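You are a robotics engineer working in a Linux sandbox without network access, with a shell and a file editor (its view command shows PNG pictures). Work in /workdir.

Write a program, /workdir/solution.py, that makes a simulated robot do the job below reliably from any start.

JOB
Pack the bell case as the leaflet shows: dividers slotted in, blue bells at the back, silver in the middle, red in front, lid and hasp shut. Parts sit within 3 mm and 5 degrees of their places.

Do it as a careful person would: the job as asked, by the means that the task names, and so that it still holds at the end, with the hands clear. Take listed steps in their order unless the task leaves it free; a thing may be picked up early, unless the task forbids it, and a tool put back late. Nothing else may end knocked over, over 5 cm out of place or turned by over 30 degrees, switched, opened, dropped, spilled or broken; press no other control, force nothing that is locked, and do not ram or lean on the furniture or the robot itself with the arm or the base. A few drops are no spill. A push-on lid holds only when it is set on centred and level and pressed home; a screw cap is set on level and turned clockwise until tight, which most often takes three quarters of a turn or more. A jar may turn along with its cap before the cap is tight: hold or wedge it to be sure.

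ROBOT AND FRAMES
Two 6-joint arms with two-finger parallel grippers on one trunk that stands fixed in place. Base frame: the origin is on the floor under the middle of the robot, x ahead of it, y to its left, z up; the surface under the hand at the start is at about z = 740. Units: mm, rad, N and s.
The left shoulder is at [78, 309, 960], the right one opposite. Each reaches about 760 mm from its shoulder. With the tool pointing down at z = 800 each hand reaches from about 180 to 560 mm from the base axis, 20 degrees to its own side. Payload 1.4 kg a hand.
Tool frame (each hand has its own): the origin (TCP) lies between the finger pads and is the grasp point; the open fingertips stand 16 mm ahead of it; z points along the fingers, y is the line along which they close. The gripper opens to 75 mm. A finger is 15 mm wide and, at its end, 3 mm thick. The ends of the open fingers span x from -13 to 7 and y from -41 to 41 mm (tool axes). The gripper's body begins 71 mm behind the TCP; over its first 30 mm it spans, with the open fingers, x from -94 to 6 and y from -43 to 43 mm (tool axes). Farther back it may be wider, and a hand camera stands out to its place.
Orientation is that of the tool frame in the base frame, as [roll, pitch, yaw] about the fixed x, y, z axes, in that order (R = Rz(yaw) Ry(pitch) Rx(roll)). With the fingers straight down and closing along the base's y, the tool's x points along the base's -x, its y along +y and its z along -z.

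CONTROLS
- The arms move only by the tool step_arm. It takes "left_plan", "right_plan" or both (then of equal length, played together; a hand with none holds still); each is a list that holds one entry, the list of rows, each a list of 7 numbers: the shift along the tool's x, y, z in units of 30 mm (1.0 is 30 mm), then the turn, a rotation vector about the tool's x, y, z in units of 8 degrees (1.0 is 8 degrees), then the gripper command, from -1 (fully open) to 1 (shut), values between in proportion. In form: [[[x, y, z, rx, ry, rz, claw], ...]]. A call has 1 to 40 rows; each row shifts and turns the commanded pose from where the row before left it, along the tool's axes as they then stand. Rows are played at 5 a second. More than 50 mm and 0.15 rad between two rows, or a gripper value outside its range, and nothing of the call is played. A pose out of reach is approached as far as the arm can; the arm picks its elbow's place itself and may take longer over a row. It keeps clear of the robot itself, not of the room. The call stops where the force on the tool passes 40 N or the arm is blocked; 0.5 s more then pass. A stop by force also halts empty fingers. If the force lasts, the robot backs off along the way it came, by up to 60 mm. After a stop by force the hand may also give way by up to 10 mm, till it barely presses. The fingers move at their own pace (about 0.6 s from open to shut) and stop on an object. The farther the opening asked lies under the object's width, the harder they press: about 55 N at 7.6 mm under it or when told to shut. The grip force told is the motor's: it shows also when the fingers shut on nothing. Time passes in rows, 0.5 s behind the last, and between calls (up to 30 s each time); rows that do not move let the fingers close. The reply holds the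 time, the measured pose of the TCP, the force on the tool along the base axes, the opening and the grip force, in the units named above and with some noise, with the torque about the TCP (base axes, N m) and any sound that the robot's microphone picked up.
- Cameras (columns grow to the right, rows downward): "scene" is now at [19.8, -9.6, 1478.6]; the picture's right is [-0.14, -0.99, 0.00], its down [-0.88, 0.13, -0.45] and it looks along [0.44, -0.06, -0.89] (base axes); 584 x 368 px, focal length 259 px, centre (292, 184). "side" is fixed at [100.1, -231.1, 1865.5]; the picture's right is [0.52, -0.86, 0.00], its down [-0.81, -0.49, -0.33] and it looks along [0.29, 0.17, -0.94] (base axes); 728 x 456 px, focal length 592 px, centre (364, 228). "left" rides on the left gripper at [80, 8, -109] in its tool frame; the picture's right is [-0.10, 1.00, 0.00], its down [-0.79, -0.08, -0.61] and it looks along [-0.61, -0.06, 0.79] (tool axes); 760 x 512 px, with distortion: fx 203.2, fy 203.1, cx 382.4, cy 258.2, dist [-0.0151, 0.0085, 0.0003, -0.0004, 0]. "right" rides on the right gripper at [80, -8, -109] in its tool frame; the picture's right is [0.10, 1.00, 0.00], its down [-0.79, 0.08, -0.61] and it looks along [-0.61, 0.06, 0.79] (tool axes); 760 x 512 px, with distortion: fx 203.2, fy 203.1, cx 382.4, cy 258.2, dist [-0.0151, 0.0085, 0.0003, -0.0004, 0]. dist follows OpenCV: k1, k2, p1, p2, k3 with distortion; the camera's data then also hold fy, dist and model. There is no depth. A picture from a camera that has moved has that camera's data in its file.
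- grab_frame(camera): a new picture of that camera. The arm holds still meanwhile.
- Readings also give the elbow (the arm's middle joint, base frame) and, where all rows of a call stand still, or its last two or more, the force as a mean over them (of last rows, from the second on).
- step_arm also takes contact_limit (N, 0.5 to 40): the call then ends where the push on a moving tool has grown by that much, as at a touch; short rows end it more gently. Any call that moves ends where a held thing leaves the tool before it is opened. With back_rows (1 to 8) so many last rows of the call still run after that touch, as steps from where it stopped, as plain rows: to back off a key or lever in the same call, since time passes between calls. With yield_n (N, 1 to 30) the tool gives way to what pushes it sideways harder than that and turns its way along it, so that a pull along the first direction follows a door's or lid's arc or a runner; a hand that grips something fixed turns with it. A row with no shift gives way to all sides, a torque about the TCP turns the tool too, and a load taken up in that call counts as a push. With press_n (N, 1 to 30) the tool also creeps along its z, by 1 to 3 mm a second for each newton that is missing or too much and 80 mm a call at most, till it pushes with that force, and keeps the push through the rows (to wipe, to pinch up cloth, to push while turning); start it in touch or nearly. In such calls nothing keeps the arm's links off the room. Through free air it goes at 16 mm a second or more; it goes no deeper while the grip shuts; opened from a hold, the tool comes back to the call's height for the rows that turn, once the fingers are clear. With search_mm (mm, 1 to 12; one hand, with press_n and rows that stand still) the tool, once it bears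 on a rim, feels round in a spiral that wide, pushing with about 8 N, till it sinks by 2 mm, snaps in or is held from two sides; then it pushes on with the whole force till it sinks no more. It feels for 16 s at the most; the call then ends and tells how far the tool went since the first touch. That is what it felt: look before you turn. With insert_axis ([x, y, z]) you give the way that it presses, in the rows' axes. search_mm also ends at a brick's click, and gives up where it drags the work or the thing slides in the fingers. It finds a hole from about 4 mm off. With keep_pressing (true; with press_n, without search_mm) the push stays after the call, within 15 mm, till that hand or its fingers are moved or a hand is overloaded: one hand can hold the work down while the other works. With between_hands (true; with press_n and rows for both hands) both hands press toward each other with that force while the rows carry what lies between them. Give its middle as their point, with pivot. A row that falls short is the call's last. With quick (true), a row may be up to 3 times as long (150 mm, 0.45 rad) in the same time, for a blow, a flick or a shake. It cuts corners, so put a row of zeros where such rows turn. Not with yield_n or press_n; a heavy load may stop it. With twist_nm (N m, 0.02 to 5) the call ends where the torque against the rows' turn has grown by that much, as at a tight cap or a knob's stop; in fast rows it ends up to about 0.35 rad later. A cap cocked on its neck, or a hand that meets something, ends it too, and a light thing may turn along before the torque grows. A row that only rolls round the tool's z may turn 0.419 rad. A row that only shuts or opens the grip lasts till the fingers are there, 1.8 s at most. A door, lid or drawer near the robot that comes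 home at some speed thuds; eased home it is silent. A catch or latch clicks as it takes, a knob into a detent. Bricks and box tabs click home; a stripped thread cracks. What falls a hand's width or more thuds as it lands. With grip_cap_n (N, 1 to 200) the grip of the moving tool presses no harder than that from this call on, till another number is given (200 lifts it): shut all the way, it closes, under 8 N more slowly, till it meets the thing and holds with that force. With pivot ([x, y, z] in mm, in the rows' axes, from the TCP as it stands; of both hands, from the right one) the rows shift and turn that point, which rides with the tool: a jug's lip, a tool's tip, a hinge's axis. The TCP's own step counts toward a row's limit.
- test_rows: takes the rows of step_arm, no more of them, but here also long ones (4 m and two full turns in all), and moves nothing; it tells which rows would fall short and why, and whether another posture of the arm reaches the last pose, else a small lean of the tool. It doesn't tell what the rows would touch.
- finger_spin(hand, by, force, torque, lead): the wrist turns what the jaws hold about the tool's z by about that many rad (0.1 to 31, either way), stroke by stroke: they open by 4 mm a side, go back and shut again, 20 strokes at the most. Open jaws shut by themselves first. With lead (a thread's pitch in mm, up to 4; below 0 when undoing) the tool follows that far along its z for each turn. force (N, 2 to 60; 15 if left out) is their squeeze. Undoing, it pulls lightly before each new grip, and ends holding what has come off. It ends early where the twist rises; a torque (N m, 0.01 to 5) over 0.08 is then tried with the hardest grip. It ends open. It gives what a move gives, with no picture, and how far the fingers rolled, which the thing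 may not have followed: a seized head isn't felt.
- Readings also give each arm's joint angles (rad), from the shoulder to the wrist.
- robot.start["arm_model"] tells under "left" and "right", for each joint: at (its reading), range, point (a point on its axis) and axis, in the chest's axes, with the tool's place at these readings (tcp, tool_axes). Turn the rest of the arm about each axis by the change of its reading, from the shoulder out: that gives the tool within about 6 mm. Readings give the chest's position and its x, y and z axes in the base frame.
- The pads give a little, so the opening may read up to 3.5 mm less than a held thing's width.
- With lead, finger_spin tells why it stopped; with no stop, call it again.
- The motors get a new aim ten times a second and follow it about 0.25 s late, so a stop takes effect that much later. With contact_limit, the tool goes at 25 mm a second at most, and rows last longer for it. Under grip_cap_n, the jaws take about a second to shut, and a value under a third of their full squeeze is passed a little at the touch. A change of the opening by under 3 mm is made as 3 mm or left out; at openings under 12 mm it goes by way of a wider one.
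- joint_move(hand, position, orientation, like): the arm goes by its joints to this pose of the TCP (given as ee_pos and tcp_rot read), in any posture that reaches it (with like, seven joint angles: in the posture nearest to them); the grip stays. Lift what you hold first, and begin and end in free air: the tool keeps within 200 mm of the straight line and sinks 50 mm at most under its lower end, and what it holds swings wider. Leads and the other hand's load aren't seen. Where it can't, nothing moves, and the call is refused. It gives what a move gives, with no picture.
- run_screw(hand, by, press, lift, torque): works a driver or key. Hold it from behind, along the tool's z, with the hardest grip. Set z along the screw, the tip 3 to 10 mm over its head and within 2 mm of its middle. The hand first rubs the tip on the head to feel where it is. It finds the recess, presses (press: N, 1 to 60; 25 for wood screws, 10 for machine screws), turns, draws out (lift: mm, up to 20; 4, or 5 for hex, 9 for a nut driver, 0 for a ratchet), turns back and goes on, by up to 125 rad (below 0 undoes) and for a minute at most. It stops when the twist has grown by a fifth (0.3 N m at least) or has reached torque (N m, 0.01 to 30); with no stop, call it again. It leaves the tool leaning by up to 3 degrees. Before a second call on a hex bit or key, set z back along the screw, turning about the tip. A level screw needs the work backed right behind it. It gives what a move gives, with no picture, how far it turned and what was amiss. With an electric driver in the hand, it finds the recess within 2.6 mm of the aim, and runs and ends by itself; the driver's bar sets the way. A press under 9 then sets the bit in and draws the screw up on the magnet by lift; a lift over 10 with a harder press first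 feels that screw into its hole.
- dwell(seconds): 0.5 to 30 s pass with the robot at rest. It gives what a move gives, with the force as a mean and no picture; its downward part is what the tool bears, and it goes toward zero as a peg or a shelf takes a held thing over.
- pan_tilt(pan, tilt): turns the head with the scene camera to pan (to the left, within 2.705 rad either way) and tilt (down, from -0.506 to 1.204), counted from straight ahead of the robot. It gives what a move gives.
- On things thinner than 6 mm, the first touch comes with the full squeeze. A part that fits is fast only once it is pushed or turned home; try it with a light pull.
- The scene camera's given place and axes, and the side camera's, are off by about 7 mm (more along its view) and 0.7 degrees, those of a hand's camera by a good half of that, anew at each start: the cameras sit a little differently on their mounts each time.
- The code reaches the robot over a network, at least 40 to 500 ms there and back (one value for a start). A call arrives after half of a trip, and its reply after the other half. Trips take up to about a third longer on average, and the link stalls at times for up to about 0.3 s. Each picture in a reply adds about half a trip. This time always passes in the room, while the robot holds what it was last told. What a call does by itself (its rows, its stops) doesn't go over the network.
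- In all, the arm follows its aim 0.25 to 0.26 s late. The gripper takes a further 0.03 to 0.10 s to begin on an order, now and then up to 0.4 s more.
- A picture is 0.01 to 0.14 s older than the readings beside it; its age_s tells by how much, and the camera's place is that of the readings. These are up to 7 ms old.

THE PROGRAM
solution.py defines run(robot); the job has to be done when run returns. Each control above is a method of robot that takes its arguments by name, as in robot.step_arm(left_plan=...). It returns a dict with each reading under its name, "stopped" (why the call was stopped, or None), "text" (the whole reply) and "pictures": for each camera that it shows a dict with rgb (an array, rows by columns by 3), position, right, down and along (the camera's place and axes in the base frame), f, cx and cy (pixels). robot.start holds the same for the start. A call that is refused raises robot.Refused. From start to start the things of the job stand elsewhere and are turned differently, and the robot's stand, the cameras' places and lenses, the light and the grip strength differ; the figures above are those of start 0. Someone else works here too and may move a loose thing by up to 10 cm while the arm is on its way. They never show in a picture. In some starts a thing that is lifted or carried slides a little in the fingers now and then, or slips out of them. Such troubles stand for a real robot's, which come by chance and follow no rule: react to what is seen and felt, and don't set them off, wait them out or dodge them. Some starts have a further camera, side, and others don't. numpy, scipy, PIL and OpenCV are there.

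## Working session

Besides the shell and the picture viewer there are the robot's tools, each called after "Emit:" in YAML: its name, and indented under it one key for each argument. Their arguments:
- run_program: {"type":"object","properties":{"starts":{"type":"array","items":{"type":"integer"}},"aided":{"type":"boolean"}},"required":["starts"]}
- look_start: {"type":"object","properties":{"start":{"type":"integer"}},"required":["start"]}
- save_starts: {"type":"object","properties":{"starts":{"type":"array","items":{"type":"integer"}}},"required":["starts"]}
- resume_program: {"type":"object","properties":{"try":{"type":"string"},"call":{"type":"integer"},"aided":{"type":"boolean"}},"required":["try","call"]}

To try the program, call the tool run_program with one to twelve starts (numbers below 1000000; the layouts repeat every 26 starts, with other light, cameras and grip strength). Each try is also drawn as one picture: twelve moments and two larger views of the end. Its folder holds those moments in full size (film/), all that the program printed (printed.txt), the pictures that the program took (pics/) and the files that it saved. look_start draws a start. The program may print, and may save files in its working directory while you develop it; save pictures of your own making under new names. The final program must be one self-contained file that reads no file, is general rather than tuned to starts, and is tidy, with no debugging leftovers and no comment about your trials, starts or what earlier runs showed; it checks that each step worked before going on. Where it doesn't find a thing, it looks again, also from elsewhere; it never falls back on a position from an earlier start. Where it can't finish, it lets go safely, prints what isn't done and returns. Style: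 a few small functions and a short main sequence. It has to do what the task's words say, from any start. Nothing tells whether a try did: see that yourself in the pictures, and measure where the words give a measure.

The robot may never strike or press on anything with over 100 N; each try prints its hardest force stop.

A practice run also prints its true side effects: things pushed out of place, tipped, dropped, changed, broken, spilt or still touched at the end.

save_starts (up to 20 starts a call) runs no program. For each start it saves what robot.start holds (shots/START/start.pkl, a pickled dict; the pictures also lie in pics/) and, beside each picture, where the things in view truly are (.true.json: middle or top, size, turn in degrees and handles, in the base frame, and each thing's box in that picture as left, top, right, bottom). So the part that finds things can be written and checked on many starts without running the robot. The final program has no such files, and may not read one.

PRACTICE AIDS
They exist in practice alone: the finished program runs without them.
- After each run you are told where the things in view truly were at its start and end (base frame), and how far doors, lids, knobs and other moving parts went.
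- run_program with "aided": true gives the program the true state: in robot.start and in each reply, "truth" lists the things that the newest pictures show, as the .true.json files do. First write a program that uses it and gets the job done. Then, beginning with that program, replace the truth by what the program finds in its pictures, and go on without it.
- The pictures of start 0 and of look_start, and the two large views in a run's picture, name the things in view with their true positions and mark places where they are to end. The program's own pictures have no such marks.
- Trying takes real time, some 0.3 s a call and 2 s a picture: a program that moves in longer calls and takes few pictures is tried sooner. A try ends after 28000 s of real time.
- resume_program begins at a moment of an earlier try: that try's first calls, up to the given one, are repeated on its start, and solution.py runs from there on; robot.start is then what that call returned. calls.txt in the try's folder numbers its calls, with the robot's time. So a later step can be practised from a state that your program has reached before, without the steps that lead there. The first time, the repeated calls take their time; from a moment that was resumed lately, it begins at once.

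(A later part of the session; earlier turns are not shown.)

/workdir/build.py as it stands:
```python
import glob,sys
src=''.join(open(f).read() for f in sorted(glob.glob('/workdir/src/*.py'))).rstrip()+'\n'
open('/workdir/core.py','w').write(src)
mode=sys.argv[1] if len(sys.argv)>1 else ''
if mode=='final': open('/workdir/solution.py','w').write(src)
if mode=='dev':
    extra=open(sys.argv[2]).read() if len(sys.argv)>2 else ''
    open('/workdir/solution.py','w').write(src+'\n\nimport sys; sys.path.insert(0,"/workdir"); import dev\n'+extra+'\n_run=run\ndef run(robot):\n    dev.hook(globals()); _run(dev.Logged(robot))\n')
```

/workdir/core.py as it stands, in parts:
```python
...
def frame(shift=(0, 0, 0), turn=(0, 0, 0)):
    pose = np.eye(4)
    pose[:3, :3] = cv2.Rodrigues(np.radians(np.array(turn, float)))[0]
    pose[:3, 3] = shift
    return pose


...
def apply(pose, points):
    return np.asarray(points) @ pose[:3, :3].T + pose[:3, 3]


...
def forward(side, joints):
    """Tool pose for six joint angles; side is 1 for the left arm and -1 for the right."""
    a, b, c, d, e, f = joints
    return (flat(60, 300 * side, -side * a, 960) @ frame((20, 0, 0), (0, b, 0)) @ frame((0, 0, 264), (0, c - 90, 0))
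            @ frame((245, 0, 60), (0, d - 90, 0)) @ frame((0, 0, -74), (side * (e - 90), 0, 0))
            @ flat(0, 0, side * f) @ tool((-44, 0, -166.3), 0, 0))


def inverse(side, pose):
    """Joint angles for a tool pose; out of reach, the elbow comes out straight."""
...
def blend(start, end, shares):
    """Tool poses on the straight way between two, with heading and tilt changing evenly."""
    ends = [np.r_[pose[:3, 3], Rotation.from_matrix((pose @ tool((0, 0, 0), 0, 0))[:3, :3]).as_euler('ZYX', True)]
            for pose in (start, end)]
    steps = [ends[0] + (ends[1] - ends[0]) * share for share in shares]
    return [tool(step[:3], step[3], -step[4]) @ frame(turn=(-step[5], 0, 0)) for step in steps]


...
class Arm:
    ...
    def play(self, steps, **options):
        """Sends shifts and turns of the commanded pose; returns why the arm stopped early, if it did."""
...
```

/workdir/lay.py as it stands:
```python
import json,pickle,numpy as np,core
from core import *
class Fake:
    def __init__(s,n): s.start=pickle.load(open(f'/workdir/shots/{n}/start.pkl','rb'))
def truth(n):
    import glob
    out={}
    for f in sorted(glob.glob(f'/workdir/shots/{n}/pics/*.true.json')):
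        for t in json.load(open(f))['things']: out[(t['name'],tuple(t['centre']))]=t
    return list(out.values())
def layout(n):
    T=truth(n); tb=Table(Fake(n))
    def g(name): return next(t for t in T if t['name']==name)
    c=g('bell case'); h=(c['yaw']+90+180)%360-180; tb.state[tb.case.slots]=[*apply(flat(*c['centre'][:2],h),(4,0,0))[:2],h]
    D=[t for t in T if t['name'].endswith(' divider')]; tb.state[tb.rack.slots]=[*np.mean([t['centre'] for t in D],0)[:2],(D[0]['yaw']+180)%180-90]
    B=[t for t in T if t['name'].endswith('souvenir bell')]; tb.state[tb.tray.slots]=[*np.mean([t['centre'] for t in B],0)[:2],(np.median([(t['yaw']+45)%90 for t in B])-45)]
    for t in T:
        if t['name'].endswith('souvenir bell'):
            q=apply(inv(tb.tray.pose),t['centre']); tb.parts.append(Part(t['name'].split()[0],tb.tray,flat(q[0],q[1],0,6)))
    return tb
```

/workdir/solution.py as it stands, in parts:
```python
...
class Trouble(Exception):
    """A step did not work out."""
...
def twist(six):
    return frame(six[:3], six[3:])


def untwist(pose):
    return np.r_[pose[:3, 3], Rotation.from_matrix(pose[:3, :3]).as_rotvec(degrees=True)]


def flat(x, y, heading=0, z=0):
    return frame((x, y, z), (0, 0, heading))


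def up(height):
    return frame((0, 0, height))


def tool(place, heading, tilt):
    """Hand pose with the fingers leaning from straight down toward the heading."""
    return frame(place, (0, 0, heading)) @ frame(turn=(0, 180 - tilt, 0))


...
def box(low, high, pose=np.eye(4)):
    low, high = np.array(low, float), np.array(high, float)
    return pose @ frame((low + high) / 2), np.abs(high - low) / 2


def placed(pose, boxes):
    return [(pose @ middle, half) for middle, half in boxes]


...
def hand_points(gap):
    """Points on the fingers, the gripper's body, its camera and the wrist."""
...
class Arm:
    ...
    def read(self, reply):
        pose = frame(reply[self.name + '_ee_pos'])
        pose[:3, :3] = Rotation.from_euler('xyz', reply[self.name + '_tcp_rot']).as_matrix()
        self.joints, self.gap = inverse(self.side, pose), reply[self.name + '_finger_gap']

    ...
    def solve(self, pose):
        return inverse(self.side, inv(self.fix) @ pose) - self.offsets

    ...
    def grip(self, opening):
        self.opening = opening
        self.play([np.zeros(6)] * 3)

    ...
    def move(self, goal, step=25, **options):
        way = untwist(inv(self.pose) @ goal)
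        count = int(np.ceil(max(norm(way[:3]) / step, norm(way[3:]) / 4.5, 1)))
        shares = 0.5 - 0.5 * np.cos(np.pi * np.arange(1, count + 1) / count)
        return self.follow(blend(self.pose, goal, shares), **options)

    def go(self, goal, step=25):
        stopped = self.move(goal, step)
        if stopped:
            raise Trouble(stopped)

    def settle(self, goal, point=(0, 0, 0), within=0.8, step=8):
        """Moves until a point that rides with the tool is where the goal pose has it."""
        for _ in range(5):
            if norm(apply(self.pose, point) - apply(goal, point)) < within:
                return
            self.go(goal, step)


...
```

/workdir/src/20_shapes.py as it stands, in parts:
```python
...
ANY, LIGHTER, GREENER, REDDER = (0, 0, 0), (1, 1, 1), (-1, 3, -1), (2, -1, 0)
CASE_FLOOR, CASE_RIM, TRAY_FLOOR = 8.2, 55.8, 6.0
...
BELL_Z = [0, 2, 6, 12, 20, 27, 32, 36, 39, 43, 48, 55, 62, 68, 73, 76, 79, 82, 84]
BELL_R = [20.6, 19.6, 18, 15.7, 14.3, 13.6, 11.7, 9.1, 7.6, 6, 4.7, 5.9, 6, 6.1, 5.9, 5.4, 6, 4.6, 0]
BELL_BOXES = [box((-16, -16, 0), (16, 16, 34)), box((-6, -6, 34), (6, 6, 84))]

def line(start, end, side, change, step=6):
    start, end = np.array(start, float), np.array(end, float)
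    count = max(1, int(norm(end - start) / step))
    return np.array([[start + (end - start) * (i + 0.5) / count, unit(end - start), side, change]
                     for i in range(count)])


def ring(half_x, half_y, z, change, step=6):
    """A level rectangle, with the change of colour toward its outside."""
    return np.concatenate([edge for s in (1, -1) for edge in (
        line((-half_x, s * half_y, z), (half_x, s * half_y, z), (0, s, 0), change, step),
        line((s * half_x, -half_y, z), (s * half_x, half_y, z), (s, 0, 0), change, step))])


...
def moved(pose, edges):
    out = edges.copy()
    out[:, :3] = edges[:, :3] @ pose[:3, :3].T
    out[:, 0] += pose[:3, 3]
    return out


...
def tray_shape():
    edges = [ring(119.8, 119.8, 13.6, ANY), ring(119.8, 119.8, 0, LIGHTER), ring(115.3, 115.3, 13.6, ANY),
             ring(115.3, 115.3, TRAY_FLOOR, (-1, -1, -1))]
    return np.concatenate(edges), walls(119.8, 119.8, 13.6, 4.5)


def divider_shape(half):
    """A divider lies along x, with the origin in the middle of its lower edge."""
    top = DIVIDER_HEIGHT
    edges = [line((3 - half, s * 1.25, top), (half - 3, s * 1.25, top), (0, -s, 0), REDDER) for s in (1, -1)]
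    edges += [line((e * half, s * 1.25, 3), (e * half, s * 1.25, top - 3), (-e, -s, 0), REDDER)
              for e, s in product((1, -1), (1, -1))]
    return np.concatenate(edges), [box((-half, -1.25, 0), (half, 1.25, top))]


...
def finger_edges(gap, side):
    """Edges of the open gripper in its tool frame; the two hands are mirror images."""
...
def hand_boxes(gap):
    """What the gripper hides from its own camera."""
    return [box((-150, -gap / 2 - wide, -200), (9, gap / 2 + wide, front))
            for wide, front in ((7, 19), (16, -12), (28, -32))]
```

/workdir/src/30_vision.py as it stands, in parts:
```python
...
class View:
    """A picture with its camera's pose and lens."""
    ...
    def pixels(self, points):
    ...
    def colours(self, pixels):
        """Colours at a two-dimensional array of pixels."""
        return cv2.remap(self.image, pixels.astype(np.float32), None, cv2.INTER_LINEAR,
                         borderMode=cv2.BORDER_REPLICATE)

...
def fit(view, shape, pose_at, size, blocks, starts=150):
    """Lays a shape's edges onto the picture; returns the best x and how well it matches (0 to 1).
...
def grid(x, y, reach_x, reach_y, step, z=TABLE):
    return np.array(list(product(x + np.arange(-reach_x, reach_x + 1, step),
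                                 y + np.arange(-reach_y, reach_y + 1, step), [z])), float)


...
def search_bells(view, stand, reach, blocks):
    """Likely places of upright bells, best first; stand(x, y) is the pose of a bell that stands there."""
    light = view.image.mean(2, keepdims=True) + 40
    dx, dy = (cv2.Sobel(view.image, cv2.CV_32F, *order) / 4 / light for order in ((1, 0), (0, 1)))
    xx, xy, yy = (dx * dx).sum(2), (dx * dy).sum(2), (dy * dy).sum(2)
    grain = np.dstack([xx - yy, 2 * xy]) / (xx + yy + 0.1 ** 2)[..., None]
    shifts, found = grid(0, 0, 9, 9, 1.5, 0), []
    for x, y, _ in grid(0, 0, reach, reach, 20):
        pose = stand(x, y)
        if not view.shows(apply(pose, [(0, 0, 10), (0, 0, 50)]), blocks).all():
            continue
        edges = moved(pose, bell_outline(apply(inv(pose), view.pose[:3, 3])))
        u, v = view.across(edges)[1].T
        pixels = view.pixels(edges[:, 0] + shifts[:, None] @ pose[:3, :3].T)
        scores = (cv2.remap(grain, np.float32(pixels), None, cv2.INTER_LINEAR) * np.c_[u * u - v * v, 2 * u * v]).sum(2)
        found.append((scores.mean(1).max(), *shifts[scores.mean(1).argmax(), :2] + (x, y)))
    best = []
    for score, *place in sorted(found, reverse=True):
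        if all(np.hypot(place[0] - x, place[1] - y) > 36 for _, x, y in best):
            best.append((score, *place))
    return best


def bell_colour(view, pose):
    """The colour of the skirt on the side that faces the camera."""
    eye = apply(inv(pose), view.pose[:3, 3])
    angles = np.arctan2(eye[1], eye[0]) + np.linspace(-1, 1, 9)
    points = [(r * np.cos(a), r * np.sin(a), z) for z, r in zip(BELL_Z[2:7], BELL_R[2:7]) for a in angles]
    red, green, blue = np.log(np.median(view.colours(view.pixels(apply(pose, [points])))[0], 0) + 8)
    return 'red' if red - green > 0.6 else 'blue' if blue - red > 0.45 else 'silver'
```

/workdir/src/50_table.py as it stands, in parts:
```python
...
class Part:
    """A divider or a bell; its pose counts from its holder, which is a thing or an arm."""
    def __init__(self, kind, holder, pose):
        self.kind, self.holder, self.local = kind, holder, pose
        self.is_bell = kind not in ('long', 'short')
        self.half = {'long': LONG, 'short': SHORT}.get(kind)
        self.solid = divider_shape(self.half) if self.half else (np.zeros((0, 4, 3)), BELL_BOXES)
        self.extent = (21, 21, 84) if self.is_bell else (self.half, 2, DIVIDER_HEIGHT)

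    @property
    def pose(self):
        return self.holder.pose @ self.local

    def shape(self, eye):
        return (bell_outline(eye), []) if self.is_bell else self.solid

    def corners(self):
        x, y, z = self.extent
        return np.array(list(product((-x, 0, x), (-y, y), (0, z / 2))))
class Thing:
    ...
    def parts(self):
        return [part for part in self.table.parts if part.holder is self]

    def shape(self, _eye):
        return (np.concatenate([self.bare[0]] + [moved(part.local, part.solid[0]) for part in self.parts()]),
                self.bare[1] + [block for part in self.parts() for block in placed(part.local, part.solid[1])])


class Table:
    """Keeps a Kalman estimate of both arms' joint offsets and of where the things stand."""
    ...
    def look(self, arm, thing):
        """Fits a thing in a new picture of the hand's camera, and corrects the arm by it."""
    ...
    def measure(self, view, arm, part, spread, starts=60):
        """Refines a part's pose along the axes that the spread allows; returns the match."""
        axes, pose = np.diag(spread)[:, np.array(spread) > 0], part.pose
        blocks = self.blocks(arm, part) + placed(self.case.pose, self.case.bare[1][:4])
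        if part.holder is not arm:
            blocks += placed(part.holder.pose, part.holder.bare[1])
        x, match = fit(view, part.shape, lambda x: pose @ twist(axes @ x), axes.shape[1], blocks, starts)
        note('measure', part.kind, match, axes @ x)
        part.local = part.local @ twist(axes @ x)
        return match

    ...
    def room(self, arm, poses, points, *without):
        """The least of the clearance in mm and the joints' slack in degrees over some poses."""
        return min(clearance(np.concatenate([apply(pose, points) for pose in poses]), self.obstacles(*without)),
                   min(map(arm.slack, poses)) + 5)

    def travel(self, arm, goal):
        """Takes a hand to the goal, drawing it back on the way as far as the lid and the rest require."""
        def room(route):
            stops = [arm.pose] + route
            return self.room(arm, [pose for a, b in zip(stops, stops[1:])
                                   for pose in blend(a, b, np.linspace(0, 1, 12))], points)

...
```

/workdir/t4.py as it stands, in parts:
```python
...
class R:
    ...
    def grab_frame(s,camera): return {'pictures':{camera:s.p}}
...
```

View /workdir/v/a.png

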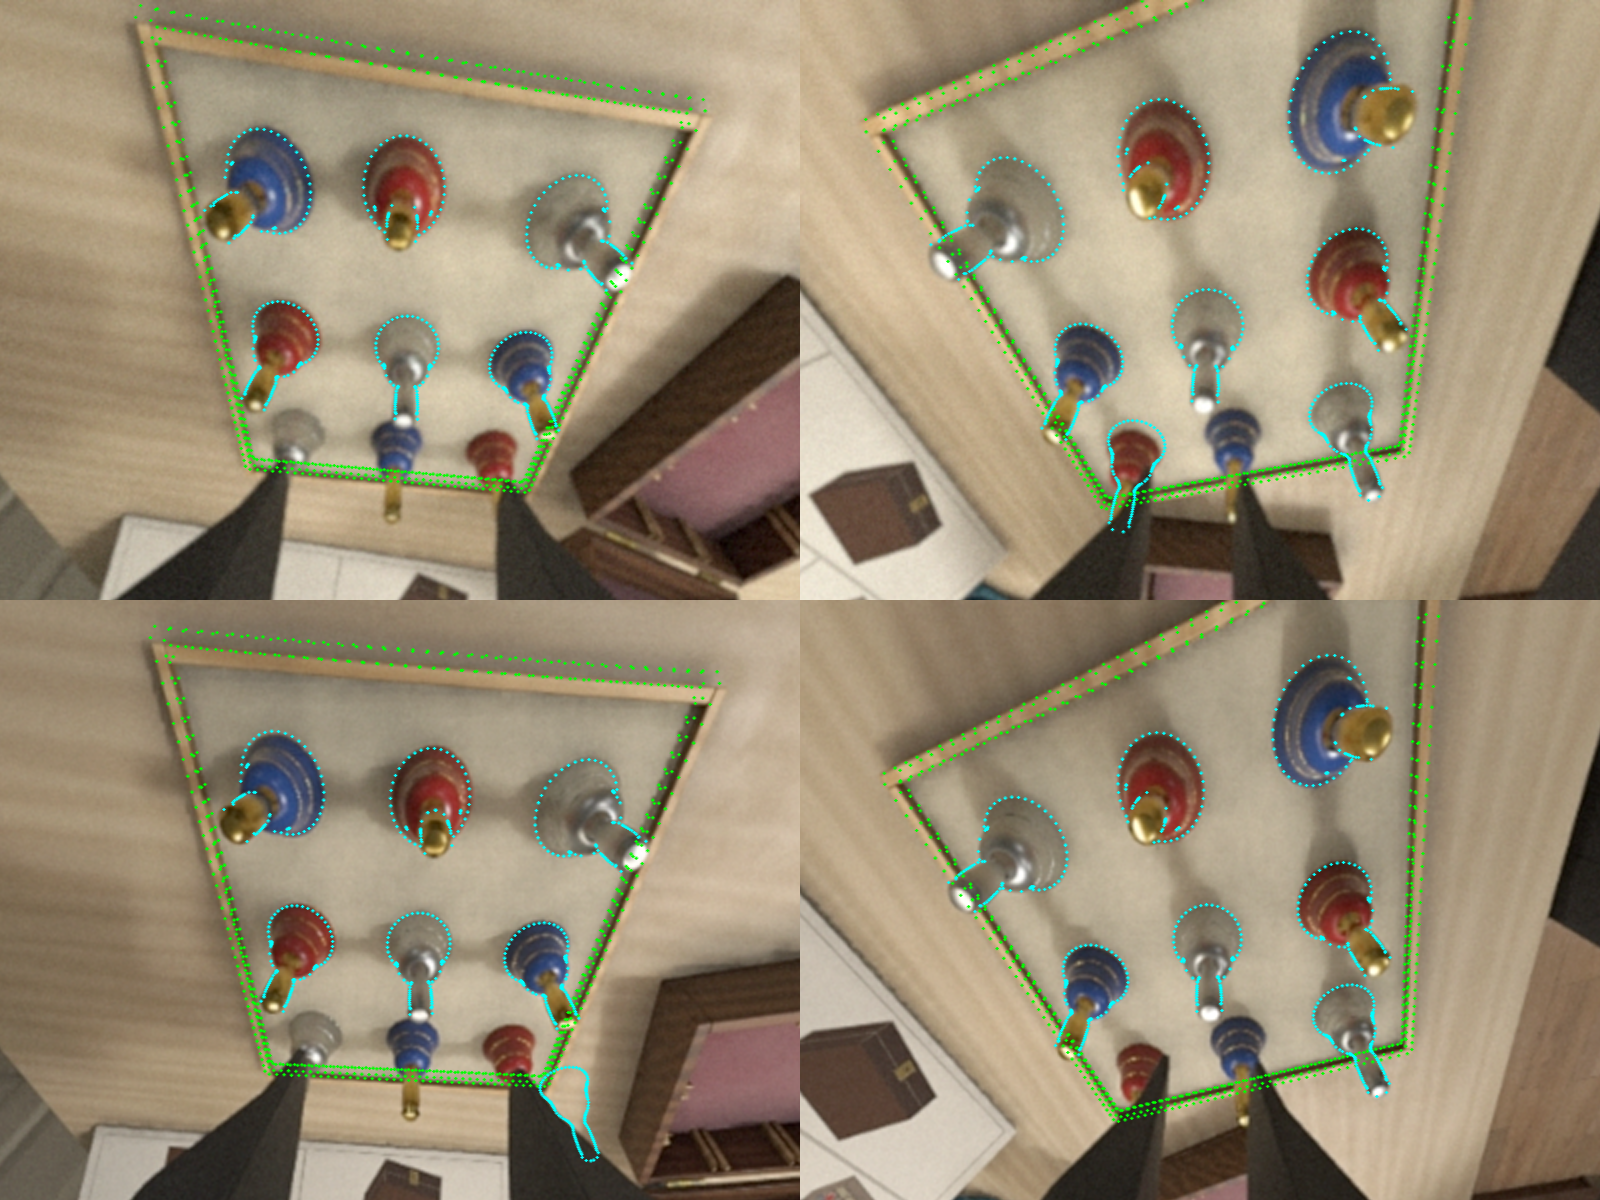

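```bash
cd /workdir && python3 -c "
from lay import *
for n in range(26):
    tb=layout(n); T=truth(n)
    print(n,[(t['name'][-4:],t.get('now'),apply(inv(tb.case.pose),t['centre']).round().tolist()) for t in T if 'hasp' in t['name'] or 'lid' in t['name']],[t['name'] for t in T if not any(k in t['name'] for k in ('bell','divider','hasp'))])
print([t for t in truth(3) if 'hasp' in t['name'] or 'lid' in t['name']])
"
```

```text
0 [] []
1 [('hasp', 80.0, [130.0, -0.0, 251.0])] []
2 [('hasp', 80.0, [130.0, 1.0, 251.0])] []
3 [('hasp', 80.0, [129.0, -1.0, 251.0]), (' lid', 100.0, [134.0, -2.0, 137.0])] []
4 [('hasp', 80.0, [130.0, 2.0, 251.0]), (' lid', 100.0, [134.0, 1.0, 137.0])] []
5 [('hasp', 80.0, [131.0, 1.0, 251.0]), (' lid', 100.0, [135.0, 2.0, 137.0])] []
6 [] []
7 [('hasp', 80.0, [130.0, 0.0, 251.0])] []
8 [] []
9 [('hasp', 80.0, [130.0, -0.0, 251.0]), (' lid', 100.0, [134.0, -0.0, 137.0])] []
10 [] []
11 [('hasp', 80.0, [130.0, 1.0, 251.0])] []
12 [('hasp', 80.0, [130.0, 2.0, 251.0]), (' lid', 100.0, [134.0, 2.0, 137.0])] []
13 [('hasp', 80.0, [130.0, -1.0, 251.0]), (' lid', 100.0, [134.0, -1.0, 137.0])] []
14 [('hasp', 80.0, [130.0, -0.0, 251.0])] []
15 [('hasp', 80.0, [130.0, -1.0, 251.0])] []
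16 [] []
17 [('hasp', 80.0, [131.0, 1.0, 251.0]), (' lid', 100.0, [134.0, 1.0, 137.0])] []
18 [('hasp', 80.0, [130.0, -1.0, 251.0]), (' lid', 100.0, [134.0, -1.0, 137.0])] []
19 [('hasp', 80.0, [130.0, -1.0, 251.0]), (' lid', 100.0, [134.0, -0.0, 137.0])] []
20 [('hasp', 80.0, [130.0, -0.0, 251.0])] []
21 [('hasp', 80.0, [130.0, -0.0, 251.0]), (' lid', 100.0, [134.0, -0.0, 137.0])] []
22 [('hasp', 80.0, [130.0, 1.0, 251.0])] []
23 [('hasp', 80.0, [130.0, 1.0, 251.0])] []
24 [('hasp', 80.0, [130.0, 1.0, 251.0])] []
25 [('hasp', 80.0, [130.0, 1.0, 251.0])] []
[{'name': 'brass hasp', 'centre': [554.0, 78.0, 991.0], 'moves': 'turns', 'axis': [0.37, 0.93, 0.0], 'pivot': [554.0, 78.0, 966.0], 'now': 80.0, 'shut_open': [0.0, 100.0], 'box': [290, 127, 306, 142]}, {'name': 'bell case lid', 'centre': [558.0, 76.0, 877.0], 'handles': [[543.0, 29.0, 963.0]], 'moves': 'turns', 'axis': [0.37, 0.93, 0.0], 'pivot': [514.0, 94.0, 796.0], 'now': 100.0, 'shut_open': [0.0, 100.0], 'box': [254, 121, 350, 188]}]
```

```bash
cd /workdir && python3 - <<'E'
p='src/20_shapes.py'; s=open(p).read()
s=s.replace("""[ring(119.8, 119.8, 13.6, ANY), ring(119.8, 119.8, 0, LIGHTER), ring(115.3, 115.3, 13.6, ANY),
             ring""","""[ring(119.8, 119.8, 13.6, (-1, 0, 1)), ring(119.8, 119.8, 0, LIGHTER), ring(115.3, 115.3, 13.6, (1, 0, -1)),
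             ring""")
s=s.replace("""    edges += [line((e * half, s * 1.25, 3), (e * half, s * 1.25, top - 3), (-e, -s, 0), REDDER)
              for e, s in product((1, -1), (1, -1))]
""","""    for e, s in product((1, -1), (1, -1)):
        edges.append(line((e * half, s * 1.25, 3), (e * half, s * 1.25, top - 3), (-e, -s, 0), REDDER))
""")
open(p,'w').write(s)
p='src/30_vision.py'; s=open(p).read()
s=s.replace("apply(pose, [(0, 0, 10), (0, 0, 50)])","apply(pose, [(0, 0, 10), (0, 0, 75)])")
a=s.index("def bell_colour")
s=s[:a]+'''def bell_colour(view, pose, felt):
    """The colour of the skirt on the side that faces the camera, judged against points on the felt."""
    def blueness(points):
        red, _, blue = np.log(view.colours(view.pixels(np.array([points])))[0] + 8).T
        return blue - red

    eye = apply(inv(pose), view.pose[:3, 3])
    angles = np.arctan2(eye[1], eye[0]) + np.linspace(-1, 1, 9)
    skirt = apply(pose, [(r * np.cos(a), r * np.sin(a), z) for z, r in zip(BELL_Z[2:7], BELL_R[2:7]) for a in angles])
    low, high = np.percentile(blueness(skirt), (25, 75)) - np.median(blueness(felt))
    note('colour', low, high)
    return 'blue' if high > 0.35 else 'red' if low < -0.3 else 'silver'


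'''
open(p,'w').write(s)
p='src/50_table.py'; s=open(p).read()
s=s.replace("""    def shape(self, _eye):
        return (np.concatenate([self.bare[0]] + [moved(part.local, part.solid[0]) for part in self.parts()]),
                self.bare[1] + [block for part in self.parts() for block in placed(part.local, part.solid[1])])
""","""    def shape(self, eye):
        edges = [moved(part.local, part.shape(apply(inv(part.local), eye))[0]) for part in self.parts()]
        return (np.concatenate([self.bare[0]] + edges),
                self.bare[1] + [block for part in self.parts() for block in placed(part.local, part.solid[1])])
""")
s=s.replace("""        axes, pose = np.diag(spread)[:, np.array(spread) > 0], part.pose
""","""        def change(x):
            return up(part.grip_height) @ twist(axes @ x) @ up(-part.grip_height)

        axes, pose = np.diag(spread)[:, np.array(spread) > 0], part.pose
""")
s=s.replace("lambda x: pose @ twist(axes @ x), axes","lambda x: pose @ change(x), axes").replace("part.local = part.local @ twist(axes @ x)","part.local = part.local @ change(x)")
s=s.replace("""DIVIDER_HEIGHT)

    @property""","""DIVIDER_HEIGHT)
        self.grip_height, self.lift = (70, 96) if self.is_bell else (38, 62)

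    @property""")
open(p,'w').write(s)
p='src/20_shapes.py'; s=open(p).read()
s=s.replace("BELL_BOXES = [box((-16, -16, 0), (16, 16, 34)), box((-6, -6, 34), (6, 6, 84))]","BELL_BOXES = [box((-9.5, -9.5, 0), (9.5, 9.5, 27)), box((-3.2, -3.2, 27), (3.2, 3.2, 81))]")
open(p,'w').write(s)
E
cat > src/60_job.py <<'E'
# ---------------------------------------------------------------- looking

def note(*words):
    pass


def park(table, arm):
    goal = tool((240, 480 * arm.side, 960), 0, 0)
    if norm(arm.pose[:3, 3] - goal[:3, 3]) > 40:
        table.travel(arm, goal)


def survey(table):
    """Finds the three things with the head camera, from other directions if need be."""
    missing = [table.case, table.rack, table.tray]
    for pan, tilt in ((0.1, 1.08), (0.45, 1.0), (-0.35, 1.0), (0.1, 0.85)):
        table.robot.pan_tilt(pan=pan, tilt=tilt)
        view = View(table.robot.grab_frame(camera='scene')['pictures']['scene'])
        missing = [thing for thing in missing if not table.spot(view, thing)]
        if not missing:
            return
    raise Trouble(f'the {missing[0].name} was not found')


def calibrate(table, arm):
    """Finds where the hand's camera truly sits, from the open fingers in its picture."""
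    spread, found = np.array([3, 3, 5, 0.5, 0.5, 0.5]), []
    for heading in (20, 50, -10):
        table.travel(arm, tool((340, 400 * arm.side, 910), heading * arm.side, 5))
        view, edges = arm.view(), finger_edges(arm.gap, arm.side)
        view.pose = np.eye(4)
        x, match = fit(view, lambda _: (edges, []), lambda x: twist(x * spread) @ inv(arm.told_mount), 6, [])
        found.append((match, *x))
        note('calibrate', match, x * spread)
        if match > 0.78:
            break
    arm.mount = arm.told_mount @ inv(twist(max(found)[1:] * spread))


def overlook(table, arm, thing, turn=0):
    """Looks at a thing from well above its front."""
    height = 220 if thing is table.tray else 170
    poses = [thing.pose @ tool((x, y, height), heading, tilt) for y, heading, x, tilt in
             product((0, 40 * arm.side), (turn, turn - 25 * arm.side), (-60, -30, -90, 0), (25, 10, 40))]
    points = hand_points(arm.gap)
    table.travel(arm, max(poses, key=lambda pose: min(table.room(arm, [pose], points), 20)))
    return table.look(arm, thing)


def find_bells(table, wanted):
    """Finds the bells of the wanted colours that stand on the tray or around it."""
    def stand(x, y):
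        return flat(x, y, 0, TRAY_FLOOR * (max(abs(x), abs(y)) < 120))

    arm, tray, wanted = table.right, table.tray, list(wanted)
    table.parts = [part for part in table.parts if part.holder is not tray]
    for turn in (0, 35, -30):
        view = overlook(table, arm, tray, turn)
        blocks = placed(arm.pose, hand_boxes(arm.gap)) + placed(table.case.pose, [box((-90, -99, 0), (90, 99, 56))])
        for score, x, y in search_bells(view, lambda x, y: tray.pose @ stand(x, y), 200, blocks):
            if score < 0.38 or any(norm(part.local[:2, 3] - (x, y)) < 36 for part in tray.parts()):
                continue
            colour = bell_colour(view, tray.pose @ stand(x, y), apply(tray.pose, grid(0, 0, 100, 100, 20, TRAY_FLOOR)))
            note('bell', colour, score, x, y)
            if colour in wanted:
                wanted.remove(colour)
                table.parts.append(Part(colour, tray, stand(x, y)))
        if not wanted:
            return
    raise Trouble(f'a {wanted[0]} bell was not found')


# ---------------------------------------------------------------- packing

def grasp_pose(part, heading, tilt):
    """The hand in the frame of a part that it holds."""
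    return tool((0, 0, part.grip_height), heading, tilt)


def best_heading(table, arm, part, place, tilt):
    """How well, and with which heading, a hand can hold a part at a place and above it."""
    def merit(heading):
        low = place @ grasp_pose(part, heading, tilt)
        poses = [low, up(part.lift / 2) @ low, up(part.lift) @ low]
        return min(table.room(arm, poses, hand_points(26), part), 14) - 0.02 * abs(arm.solve(low)[5])

    return max((merit(heading), heading) for heading in (range(-180, 180, 12) if part.is_bell else (0, 180)))


def plan(table, arm, part, goal):
    """The merit, tilt and headings of the best grasp that suits both the part's place and the goal."""
    options = []
    for tilt in (22, 30, 38) if part.is_bell else (5, 15, 25, 35, 42):
        (here, take), (there, put) = (best_heading(table, arm, part, place, tilt) for place in (part.pose, goal))
        options.append((min(here, there) - 0.03 * tilt, tilt, take, put))
    return max(options)


def pick(table, arm, part, heading, tilt):
    holder = part.holder
    grasp = grasp_pose(part, heading, tilt)
    arm.opening = 26
    table.travel(arm, up(part.lift) @ part.pose @ grasp)
    if table.measure(table.look(arm, holder), arm, part, (3, 3, 0, 0, 0, 0) if part.is_bell else (3, 0.5, 0, 0, 0, 0.3)) < 0.25:
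        raise Trouble(f'a {part.kind} part is not where it was')
    arm.go(up(34) @ part.pose @ grasp, 12)
    if part.is_bell:
        table.measure(arm.view(), arm, part, (1.5, 1.5, 1.5, 0, 0, 0))
    else:
        table.measure(table.look(arm, holder), arm, part, (1, 0.5, 0, 0, 0, 0.3))
    arm.settle(part.pose @ grasp)
    arm.grip(0)
    note('grip', arm.gap, untwist(inv(grasp) @ inv(part.pose) @ arm.pose))
    shift = untwist(inv(arm.pose) @ part.pose @ grasp)
    part.local = twist(shift * (1, 0, 1, 0, 1, 0)) @ inv(grasp_pose(part, 0, tilt))
    part.holder, arm.load = arm, part
    arm.go(up(part.lift) @ arm.pose, 10)


def put(table, arm, holder, place, heading):
    part = arm.load

    def hand(height):
        return up(height) @ holder.pose @ place @ flat(0, 0, heading) @ inv(part.local)

    table.travel(arm, hand(part.lift))
    view = table.look(arm, holder)
    table.measure(view, arm, part, (2, 0.3, 2, 0.3, 2, 0) if part.is_bell else (1, 0.3, 1, 0.2, 1, 0.2))
    arm.settle(hand(53), part.local[:3, 3], 2)
    view = table.look(arm, holder)
    arm.settle(hand(51), part.local[:3, 3])
    if part.is_bell:
        arm.settle(hand(5), part.local[:3, 3], 1, 6)
    for height in (-1,) if part.is_bell else (40, 25, 0):
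        stopped = arm.move(hand(height), 4, touching=True)
        note('down', height, stopped, untwist(inv(holder.pose @ place @ flat(0, 0, heading)) @ part.pose))
    part.local, part.holder, arm.load = place, holder, None
    arm.grip(24)
    arm.go(up(part.lift) @ arm.pose, 12)
    table.measure(table.look(arm, holder), arm, part, (1.5, 1.5, 0, 0, 0, 0) if part.is_bell else (1, 1, 3, 0, 2, 0.5))


def choose(table, kind, place):
    """The arm, part, grasp and destination for the next move; a bell may first change places on the tray."""
    loose = [part for part in table.parts if part.kind == kind and part.holder is not table.case]
    arms = [table.right, table.left] if loose[0].is_bell else [table.left]
    for arm in arms:
        options = [(plan(table, arm, part, table.case.pose @ place), part) for part in loose]
        (merit, *grasp), part = max(options, key=lambda option: option[0])
        note('plan', arm.name, merit, grasp)
        if merit > 5 or not part.is_bell:
            return arm, part, grasp, table.case, place
    spots = [flat(x, y, 0, z) for x, y, z in grid(0, 0, 75, 75, 37.5, TRAY_FLOOR)
             if all(norm(other.local[:2, 3] - (x, y)) > 50 for other in table.tray.parts())]
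    spot = max(spots, key=lambda spot: best_heading(table, table.left, part, table.tray.pose @ spot, 30))
    return table.right, part, plan(table, table.right, part, table.tray.pose @ spot)[1:], table.tray, spot


def pack(table, kind, place):
    for _ in range(4):
        arm, part, (tilt, take, leave), holder, spot = choose(table, kind, place)
        park(table, table.left if arm is table.right else table.right)
        try:
            pick(table, arm, part, take, tilt)
            put(table, arm, holder, spot, leave)
        except Trouble as trouble:
            note('TROUBLE', trouble)
            print(kind, trouble)
            if arm.load:
                raise
            arm.go(up(30) @ arm.pose)
            park(table, arm)
            survey(table)
            if part.is_bell:
                find_bells(table, [other.kind for other in table.tray.parts()])
            continue
        if holder is table.case:
            return


def run(robot):
    table = Table(robot)
    for arm in table.arms:
        arm.go(tool((240, 480 * arm.side, 960), 0, 0))
    table.parts += [Part(kind, table.rack, flat(x, 0, 90, TRAY_FLOOR))
                    for kind, x in (('long', 60), ('long', 20), ('short', -20), ('short', -60))]
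    survey(table)
    calibrate(table, table.right)
    find_bells(table, ['blue', 'silver', 'red'] * 3)
    park(table, table.right)
    calibrate(table, table.left)
    overlook(table, table.left, table.rack)
    try:
        overlook(table, table.left, table.case)
    except Trouble:
        park(table, table.left)
        survey(table)
        overlook(table, table.left, table.case)
    steps = [('long', flat(x, 0, 90, CASE_FLOOR)) for x in (26.25, -26.25)]
    steps += [('short', flat(0, y, 0, CASE_FLOOR)) for y in (-29.3, 29.3)]
    steps += [(colour, flat(x, y, 0, CASE_FLOOR)) for colour, x in (('blue', 52.5), ('silver', 0), ('red', -52.5))
              for y in (58.5, 0, -58.5)]
    for kind, place in steps:
        pack(table, kind, place)
    for arm in table.arms:
        park(table, arm)
E
python3 build.py dev && python3 -c "import ast;ast.parse(open('solution.py').read())"
```

```text
(no output)
```

Emit:
run_program:
  starts: [0]
  aided: true

```text
start 0: the program crashed; ended at 256 s after 154 calls; force stops 0; side effects: none; picture: runs/012_start0/film.png
truly, at the start (base frame, mm): bell case middle [443.0, 59.0, 768.0], turned -86.0 degrees; long divider middle [447.0, 333.0, 767.0], turned -101.0 degrees; short divider middle [368.0, 349.0, 767.0], turned -101.0 degrees; long divider middle [407.0, 341.0, 767.0], turned -101.0 degrees; short divider middle [329.0, 357.0, 767.0], turned -101.0 degrees; blue souvenir bell middle [463.0, -222.0, 788.0], turned 93.0 degrees; blue souvenir bell middle [317.0, -305.0, 788.0], turned 93.0 degrees; blue souvenir bell middle [383.0, -151.0, 788.0], turned 93.0 degrees; silver souvenir bell middle [309.0, -156.0, 788.0], turned 93.0 degrees; silver souvenir bell middle [467.0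, -297.0, 788.0], turned 93.0 degrees; silver souvenir bell middle [388.0, -226.0, 788.0], turned 93.0 degrees; red souvenir bell middle [403.0, -311.0, 788.0], turned -112.0 degrees; red souvenir bell middle [458.0, -147.0, 788.0], turned 93.0 degrees; red souvenir bell middle [313.0, -231.0, 788.0], turned 93.0 degrees; divider tray middle [388.0, 345.0, 753.0], turned -101.0 degrees; souvenir bell tray middle [388.0, -226.0, 747.0], turned -87.0 degrees
truly, at the end (base frame, mm): bell case middle [443.0, 59.0, 768.0], turned -86.0 degrees; long divider middle [421.0, 57.0, 769.0], turned 94.0 degrees; short divider middle [449.0, 30.0, 769.0], turned -176.0 degrees; long divider middle [474.0, 61.0, 769.0], turned 94.0 degrees; short divider middle [445.0, 88.0, 769.0], turned -176.0 degrees; blue souvenir bell middle [498.0, 122.0, 790.0], turned 50.0 degrees; blue souvenir bell middle [317.0, -305.0, 788.0], turned 93.0 degrees; blue souvenir bell middle [384.0, -153.0, 788.0], turned 109.0 degrees; silver souvenir bell middle [309.0, -156.0, 788.0], turned 93.0 degrees; silver souvenir bell middle [467.0, -297.0, 788.0], turned 93.0 degrees; silver souvenir bell middle [388.0, -226.0, 788.0], turned 93.0 degrees; red souvenir bell middle [403.0, -311.0, 788.0], turned -112.0 degrees; red souvenir bell middle [458.0, -147.0, 788.0], turned 93.0 degrees; red souvenir bell middle [313.0, -231.0, 788.0], turned 93.0 degrees; souvenir bell tray middle [388.0, -226.0, 747.0], turned -87.0 degrees; divider tray middle [384.0, 346.0, 753.0], turned -102.0 degrees
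truly, parts that move: bell case lid turns from 0 (shut) to 100 (open) degrees: 100 at the start, 100 to 100 on the way, 100 at the end; brass hasp turns from 0 (shut) to 100 (open) degrees: 80 at the start, 80 to 80 on the way, 80 at the end
blue stopped in row 8 (right hand): the held thing left the tool; the commanded pose is now the measured one
Traceback (most recent call last):
  File "solution.py", line 872, in run
    dev.hook(globals()); _run(dev.Logged(robot))
                         ~~~~^^^^^^^^^^^^^^^^^^^
  File "solution.py", line 863, in run
    pack(table, kind, place)
    ~~~~^^^^^^^^^^^^^^^^^^^^
  File "solution.py", line 823, in pack
    pick(table, arm, part, take, tilt)
    ~~~~^^^^^^^^^^^^^^^^^^^^^^^^^^^^^^
  File "solution.py", line 776, in pick
    arm.go(up(part.lift) @ arm.pose, 10)
    ~~~~~~^^^^^^^^^^^^^^^^^^^^^^^^^^^^^^
  File "solution.py", line 480, in go
    raise Trouble(stopped)
<run_path>.Trouble: stopped in row 8 (right hand): the held thing left the tool; the commanded pose is now the measured one
```

```bash
cd /workdir; grep -v "look\|travel" runs/012_start0/notes.txt | cut -c1-120 | sed -n '4,27p;56,200p'; python3 - <<'E'
import dev
L=dev.read('runs/012_start0')
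for i in range(len(L)-4,len(L)):
    n,k,r=L[i]
    if n=='step_arm': print(i,len(k['right_plan'][0]),{a:r[a] for a in ('clock','right_ee_pos','right_force','right_finger_gap','right_grip_force')},[l for l in r['text'].split('\n') if not l.startswith(('left','right','chest','head','clock'))])
E
```

```text
  6 calibrate 0.86 [-1.9  1.7 -1.8 -0.0  0.2  0.2]
  8 colour 0.48 0.89
  8 bell blue 0.87 -74.00 -75.50
  8 colour -0.82 -0.54
  8 bell red 0.86 -74.00 0.00
  8 colour 0.35 0.75
  8 bell blue 0.81 1.50 75.50
  8 colour -0.94 -0.75
  8 bell red 0.80 12.50 -86.00
  8 colour -0.02 0.03
  8 bell silver 0.75 1.50 0.00
  8 colour -0.87 -0.64
  8 bell red 0.75 75.50 75.50
  8 colour 0.31 0.81
  8 bell blue 0.70 75.50 0.00
  8 colour -0.07 0.04
  8 bell silver 0.67 77.00 -75.50
  8 colour -0.03 -0.00
  8 bell silver 0.65 -74.00 75.50
  8 colour -0.62 0.00
  8 bell red 0.42 35.50 92.50
 11 calibrate 0.90 [ 1.4  5.1  8.1 -0.1  0.0 -0.0]
 15 plan left 11.77 [ 25.0   0.0 180.0]
 17 measure long 0.67 [-0.1 -0.0  0.0  0.0  0.0 -0.1]
101 grip 1.70 [ 0.5 -0.1  1.0  0.1 -0.0  0.2]
104 measure short 0.42 [-0.1  0.3 -0.3  0.0 -0.3 -0.1]
111 down 40 None [-1.3  0.3 40.0  0.1 -0.0  0.0]
112 down 25 None [ 0.0  0.0 24.0  0.1  0.2  0.0]
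113 down 0 None [-0.4 -0.4  6.6  0.0  0.2 -0.1]
116 measure short 0.67 [ 0.0 -0.2  1.4  0.0  0.3  0.0]
116 plan right 6.40 [38.0 84.0 36.0]
119 measure blue 0.77 [ 0.3 -0.0  0.0  0.0  0.0  0.0]
121 measure blue 0.66 [ 0.1  0.4 -1.6  0.0  0.0  0.0]
127 grip 11.30 [ 1.0  0.3 -0.1 -0.0 -0.0  0.4]
132 measure blue 0.70 [-1.4 -0.1  0.9 -0.1 -0.1  0.0]
142 down -1 None [ 2.8 -0.1  0.4 -0.2 -0.6  0.1]
145 measure blue 0.72 [4.1 1.1 0.0 0.0 0.0 0.0]
145 plan right 9.31 [38.0 24.0  0.0]
147 measure blue 0.78 [-0.8 -0.3  0.0  0.0  0.0  0.0]
149 measure blue 0.72 [-0.7  1.2 -1.0  0.0  0.0  0.0]
153 grip 11.00 [ 0.8  0.4  0.7  0.0 -0.2 -0.1]
154 TROUBLE stopped in row 8 (right hand): the held thing left the tool; the commanded pose is now the measured one
151 3 {'clock': 251.2, 'right_ee_pos': [388.7, -149.9, 819.7], 'right_force': [0.0, 1.4, -1.7], 'right_finger_gap': 27.1, 'right_grip_force': 0.1} []
152 3 {'clock': 252.3, 'right_ee_pos': [387.8, -150.5, 817.2], 'right_force': [0.1, 1.2, 0.5], 'right_finger_gap': 27.1, 'right_grip_force': 0.0} []
153 3 {'clock': 253.7, 'right_ee_pos': [387.0, -150.1, 816.6], 'right_force': [-1.1, -0.3, 1.2], 'right_finger_gap': 11.0, 'right_grip_force': 54.8} []
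154 12 {'clock': 256.3, 'right_ee_pos': [390.0, -148.7, 899.2], 'right_force': [0.1, 0.6, -1.2], 'right_finger_gap': 0.0, 'right_grip_force': 41.1} ['stopped in row 8 (right hand): the held thing left the tool; the commanded pose is now the measured one']
```

```bash
cd /workdir && cat > sv.py <<'E'
"""servo trace: sv.py run side first last"""
import sys,dev,numpy as np
from core import *
np.set_printoptions(suppress=True,linewidth=200,precision=2,floatmode='fixed')
L=dev.read(sys.argv[1]); name=sys.argv[2]; side=1 if name=='left' else -1; a,b=map(int,sys.argv[3:5])
def pose(r):
    T=frame(r[name+'_ee_pos']); T[:3,:3]=Rotation.from_euler('xyz',r[name+'_tcp_rot']).as_matrix(); return T
cmd=pose(L[0][2]); pj=inverse(side,cmd); pc=pj
for i,(n,k,r) in enumerate(L):
    if n!='step_arm' or name+'_plan' not in k: continue
    for row in k[name+'_plan'][0]: cmd=cmd@twist(np.array(row[:6])*(30,30,30,8,8,8))
    j=inverse(side,pose(r)); c=inverse(side,cmd)
    if a<=i<=b: print(i,len(k[name+'_plan'][0]),np.array(r[name+'_ee_pos']).round(1),'dcmd',c-pc,'dq',j-pj,'cmd-q',c-j,r['stopped'] or '')
    if r['stopped'] or 'out of reach' in r['text']: cmd=pose(r); c=j
    pj,pc=j,c
print(j)
E
python3 sv.py runs/012_start0 right 122 143; grep "look\|travel" runs/012_start0/notes.txt | tail -12
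```

```text
122 7 [ 465.10 -219.90  813.80] dcmd [-0.36  3.22  3.51 -6.73  0.55  0.00] dq [-0.30  2.97  3.87 -6.73  0.38 -0.55] cmd-q [-0.01  0.27  0.32 -0.25  0.03 -0.01] 
123 3 [ 465.80 -217.20  814.50] dcmd [ 0.53  0.03 -0.67 -0.01 -0.58  0.75] dq [ 0.24  0.07 -0.19 -0.08 -0.33  0.33] cmd-q [ 0.27  0.23 -0.16 -0.17 -0.23  0.41] 
124 3 [ 463.50 -217.10  814.40] dcmd [ 0.04 -0.55  0.71  0.58  0.47  0.09] dq [ 0.05 -0.06  0.09  0.42  0.04  0.19] cmd-q [ 0.26 -0.26  0.45 -0.01  0.20  0.32] 
125 3 [ 464.10 -216.80  813.00] dcmd [ 0.01  0.56  0.03 -0.69  0.02 -0.50] dq [ 0.04  0.12  0.17 -0.44 -0.00 -0.30] cmd-q [ 0.23  0.17  0.32 -0.26  0.21  0.11] 
126 3 [ 464.10 -217.80  813.10] dcmd [-0.37 -0.57 -0.68  0.52  0.02  0.60] dq [-0.14 -0.01 -0.02 -0.05  0.02  0.67] cmd-q [-0.00 -0.39 -0.34  0.31  0.21  0.04] 
127 3 [ 464.10 -217.80  813.40] dcmd [0.00 0.00 0.00 0.00 0.00 0.00] dq [-0.00  0.01 -0.10  0.17 -0.01 -0.14] cmd-q [ 0.00 -0.40 -0.24  0.14  0.22  0.18] 
128 12 [ 463.30 -217.50  907.20] dcmd [ -0.08  -7.48 -11.27  18.87  -0.45  -0.39] dq [  0.05  -7.34 -11.07  18.51   0.00   0.30] cmd-q [-0.12 -0.54 -0.44  0.49 -0.23 -0.51] 
129 4 [ 423.00 -219.00  911.70] dcmd [ 0.56 -8.91 12.55 -3.63  0.45  0.80] dq [ 0.06 -8.43 11.16 -2.15 -0.04  0.03] cmd-q [ 0.38 -1.02  0.96 -0.99  0.26  0.26] 
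130 16 [454.40 116.90 917.80] dcmd [ 45.00  26.75 -38.89 -21.99  42.22  88.74] dq [ 45.15  25.38 -37.39 -22.50  42.14  88.67] cmd-q [ 0.22  0.35 -0.54 -0.48  0.33  0.34] 
131 4 [498.40 118.50 916.90] dcmd [ -3.51  10.85 -19.60   8.31  -2.32  -2.84] dq [ -3.35  10.91 -19.42   7.89  -1.91  -2.35] cmd-q [ 0.06  0.29 -0.72 -0.06 -0.07 -0.15] 
133 8 [498.30 126.00 875.40] dcmd [ 0.37  1.57  7.06 -8.43 -0.69  1.30] dq [ 0.32  1.67  6.22 -7.74 -0.40  1.02] cmd-q [ 0.11  0.19  0.12 -0.76 -0.36  0.12] 
134 3 [501.10 126.20 877.60] dcmd [-0.42 -0.77 -0.94 -0.05 -0.14 -0.55] dq [-0.28  0.03 -0.31 -0.26 -0.48 -0.28] cmd-q [-0.03 -0.60 -0.50 -0.55 -0.03 -0.15] 
136 3 [499.90 126.00 875.00] dcmd [ 0.38 -0.04  1.33 -0.45  0.62  0.51] dq [ 0.17 -0.33  1.22 -0.86  0.43  0.18] cmd-q [ 0.18 -0.31 -0.39 -0.13  0.16  0.19] 
137 10 [499.80 125.30 829.40] dcmd [-0.28  2.71  6.62 -8.53 -0.50 -0.44] dq [-0.05  2.22  5.96 -7.66 -0.05 -0.02] cmd-q [-0.05  0.18  0.27 -1.00 -0.28 -0.23] 
138 3 [498.70 126.80 828.00] dcmd [ 0.29 -0.76  0.21 -0.35 -0.05 -0.01] dq [ 0.13 -0.10  0.63 -0.77 -0.20 -0.13] cmd-q [ 0.11 -0.48 -0.14 -0.58 -0.13 -0.10] 
139 3 [500.10 125.60 828.60] dcmd [-0.31 -0.00 -0.89  0.60  0.48  0.48] dq [-0.15  0.04 -0.21  0.19  0.17  0.29] cmd-q [-0.05 -0.51 -0.83 -0.17  0.18  0.09] 
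140 3 [500.60 128.80 831.50] dcmd [ 0.28 -0.02 -0.03 -0.58 -0.44 -0.48] dq [ 0.16  0.02 -0.44 -0.17 -0.14 -0.30] cmd-q [ 0.06 -0.56 -0.41 -0.58 -0.13 -0.09] 
141 3 [498.30 123.40 828.10] dcmd [-0.29 -0.04  0.91  0.56  0.44  0.43] dq [-0.20 -0.54  1.40  0.06  0.05  0.14] cmd-q [-0.03 -0.06 -0.90 -0.08  0.27  0.20] 
142 4 [501.60 128.00 825.00] dcmd [ 0.27  1.31 -0.32 -1.52  0.02 -0.36] dq [ 0.14  0.77 -0.22 -1.70  0.15 -0.19] cmd-q [ 0.10  0.49 -1.01  0.10  0.14  0.03] 
143 3 [501.40 128.20 824.90] dcmd [0.00 0.00 0.00 0.00 0.00 0.00] dq [ 0.03  0.01  0.01 -0.01  0.02  0.02] cmd-q [ 0.07  0.48 -1.02  0.11  0.12  0.01] 
[ 25.15  -0.28 130.09  11.03  90.27  -3.23]
104 look left case 0.64 [0.1 1.0 0.7 0.5 0.3 0.1] 6.64
107 look left case 0.63 [-0.2  1.4  0.7  0.4  0.3 -0.1] 6.40
116 look left case 0.63 [-0.8  2.2  0.6  0.3  0.3 -0.2] 10.27
116 travel left 1 21.64 15
117 travel right 1 17.23 15
119 look right tray 0.58 [-1.9  2.3 -0.1  0.3 -0.2 -0.5] 8.55
128 travel right 3 11.37 10.51
132 look right case 0.67 [-5.4  3.4 -1.4 -0.6 -0.5  0.7] 15.83
135 look right case 0.67 [-1.4  1.0 -0.9 -0.3 -0.2  0.3] 5.44
145 look right case 0.54 [ 0.2  1.4 -1.2 -0.3 -0.1  0.2] 5.55
145 travel right 1 8.07 6.07
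147 look right tray 0.63 [-2.5 -2.0  1.7  0.7  0.1  0.2] 16.27
```

```bash
cd /workdir && cat > x_servo.py <<'E'
def run(robot):
    table=Table(robot); arm=table.left; rng=np.random.default_rng(0)
    P=(0,0,0)
    def follow(poses,soft,ks,kd,still=2):
        steps,last,way=[],arm.joints,np.zeros(6)
        for joints in map(arm.solve,poses):
            way=np.clip(way+(joints-last)/soft,-1,1)
            aim=joints+arm.sag+way*arm.drag
            steps.append(untwist(inv(forward(1,arm.aim))@forward(1,aim))); arm.aim,last=aim,joints
        arm.play(steps+[np.zeros(6)]*still)
        missed=np.clip(last-arm.joints,-.6,.6)
        arm.sag=np.clip(arm.sag+ks*missed,-2.5,2.5); arm.drag=np.clip(arm.drag+kd*missed*way,.03,.8)
    def move(goal,step,*a):
        n=int(np.ceil(max(norm(goal[:3,3]-arm.pose[:3,3])/step,1))); follow(blend(arm.pose,goal,0.5-0.5*np.cos(np.pi*np.arange(1,n+1)/n)),*a)
    def integ(goal,pt,g):
        e=apply(goal,pt)-apply(arm.pose,pt); aim=inverse(1,frame(g*e)@forward(1,arm.aim))
        st=untwist(inv(forward(1,arm.aim))@forward(1,aim)); arm.aim=aim; arm.play([st/2,st/2,np.zeros(6)])
    res={}
    for name,R,tilt,hd in (('far',600,38,-8),('mid',500,30,30),('near',380,25,0)):
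      for rep in range(4):
        for v in 'ABCDE':
            az=rng.uniform(15,35); base=flat(60,300,az)
            goal=base@tool((R+rng.uniform(-10,10),0,850),hd,tilt); pt=apply(inv(tool((0,0,70),0,tilt)),(0,0,0))
            arm.go(frame(rng.uniform(-25,25,3)*(1,1,0))@up(80)@goal); arm.go(up(52)@goal,8)
            E=[]
            def err(h=0): E.append(norm((apply(up(h)@goal,pt)-apply(arm.pose,pt))[:2]))
            if v=='A':
                for k in range(4): move(goal,6,1e-6,.5,.08); err()
            if v=='B':
                for k in range(4): move(goal,6,.2,.4,.08); err()
            if v=='C':
                move(goal,6,.2,.4,.08); err()
                for k in range(3): integ(goal,pt,.8); err()
            if v=='D':
                for h in (30,16,7,0): move(up(h)@goal,4,.2,.6,.05); err(h)
            if v=='E':
                move(up(30)@goal,4,.2,.6,.05); err(30)
                for h0,h in ((30,16),(16,7),(7,0)):
                    e=apply(up(h)@goal,pt)-apply(arm.pose,pt); e[:2]*=.8
                    n=4; aims=[inverse(1,frame(e*s)@forward(1,arm.aim)) for s in (.2,.5,.8,1)]; st=[]
                    for a in aims: st.append(untwist(inv(forward(1,arm.aim))@forward(1,a))); arm.aim=a
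                    arm.play(st+[np.zeros(6)]*2); err(h)
            res.setdefault((name,v),[]).append(E)
    for k,v in res.items(): print(k,np.sqrt(np.mean(np.square(v),0)).round(2),np.max(v,0).round(1))
    print(arm.drag)
E
python3 build.py dev x_servo.py
```

```text
(no output)
```

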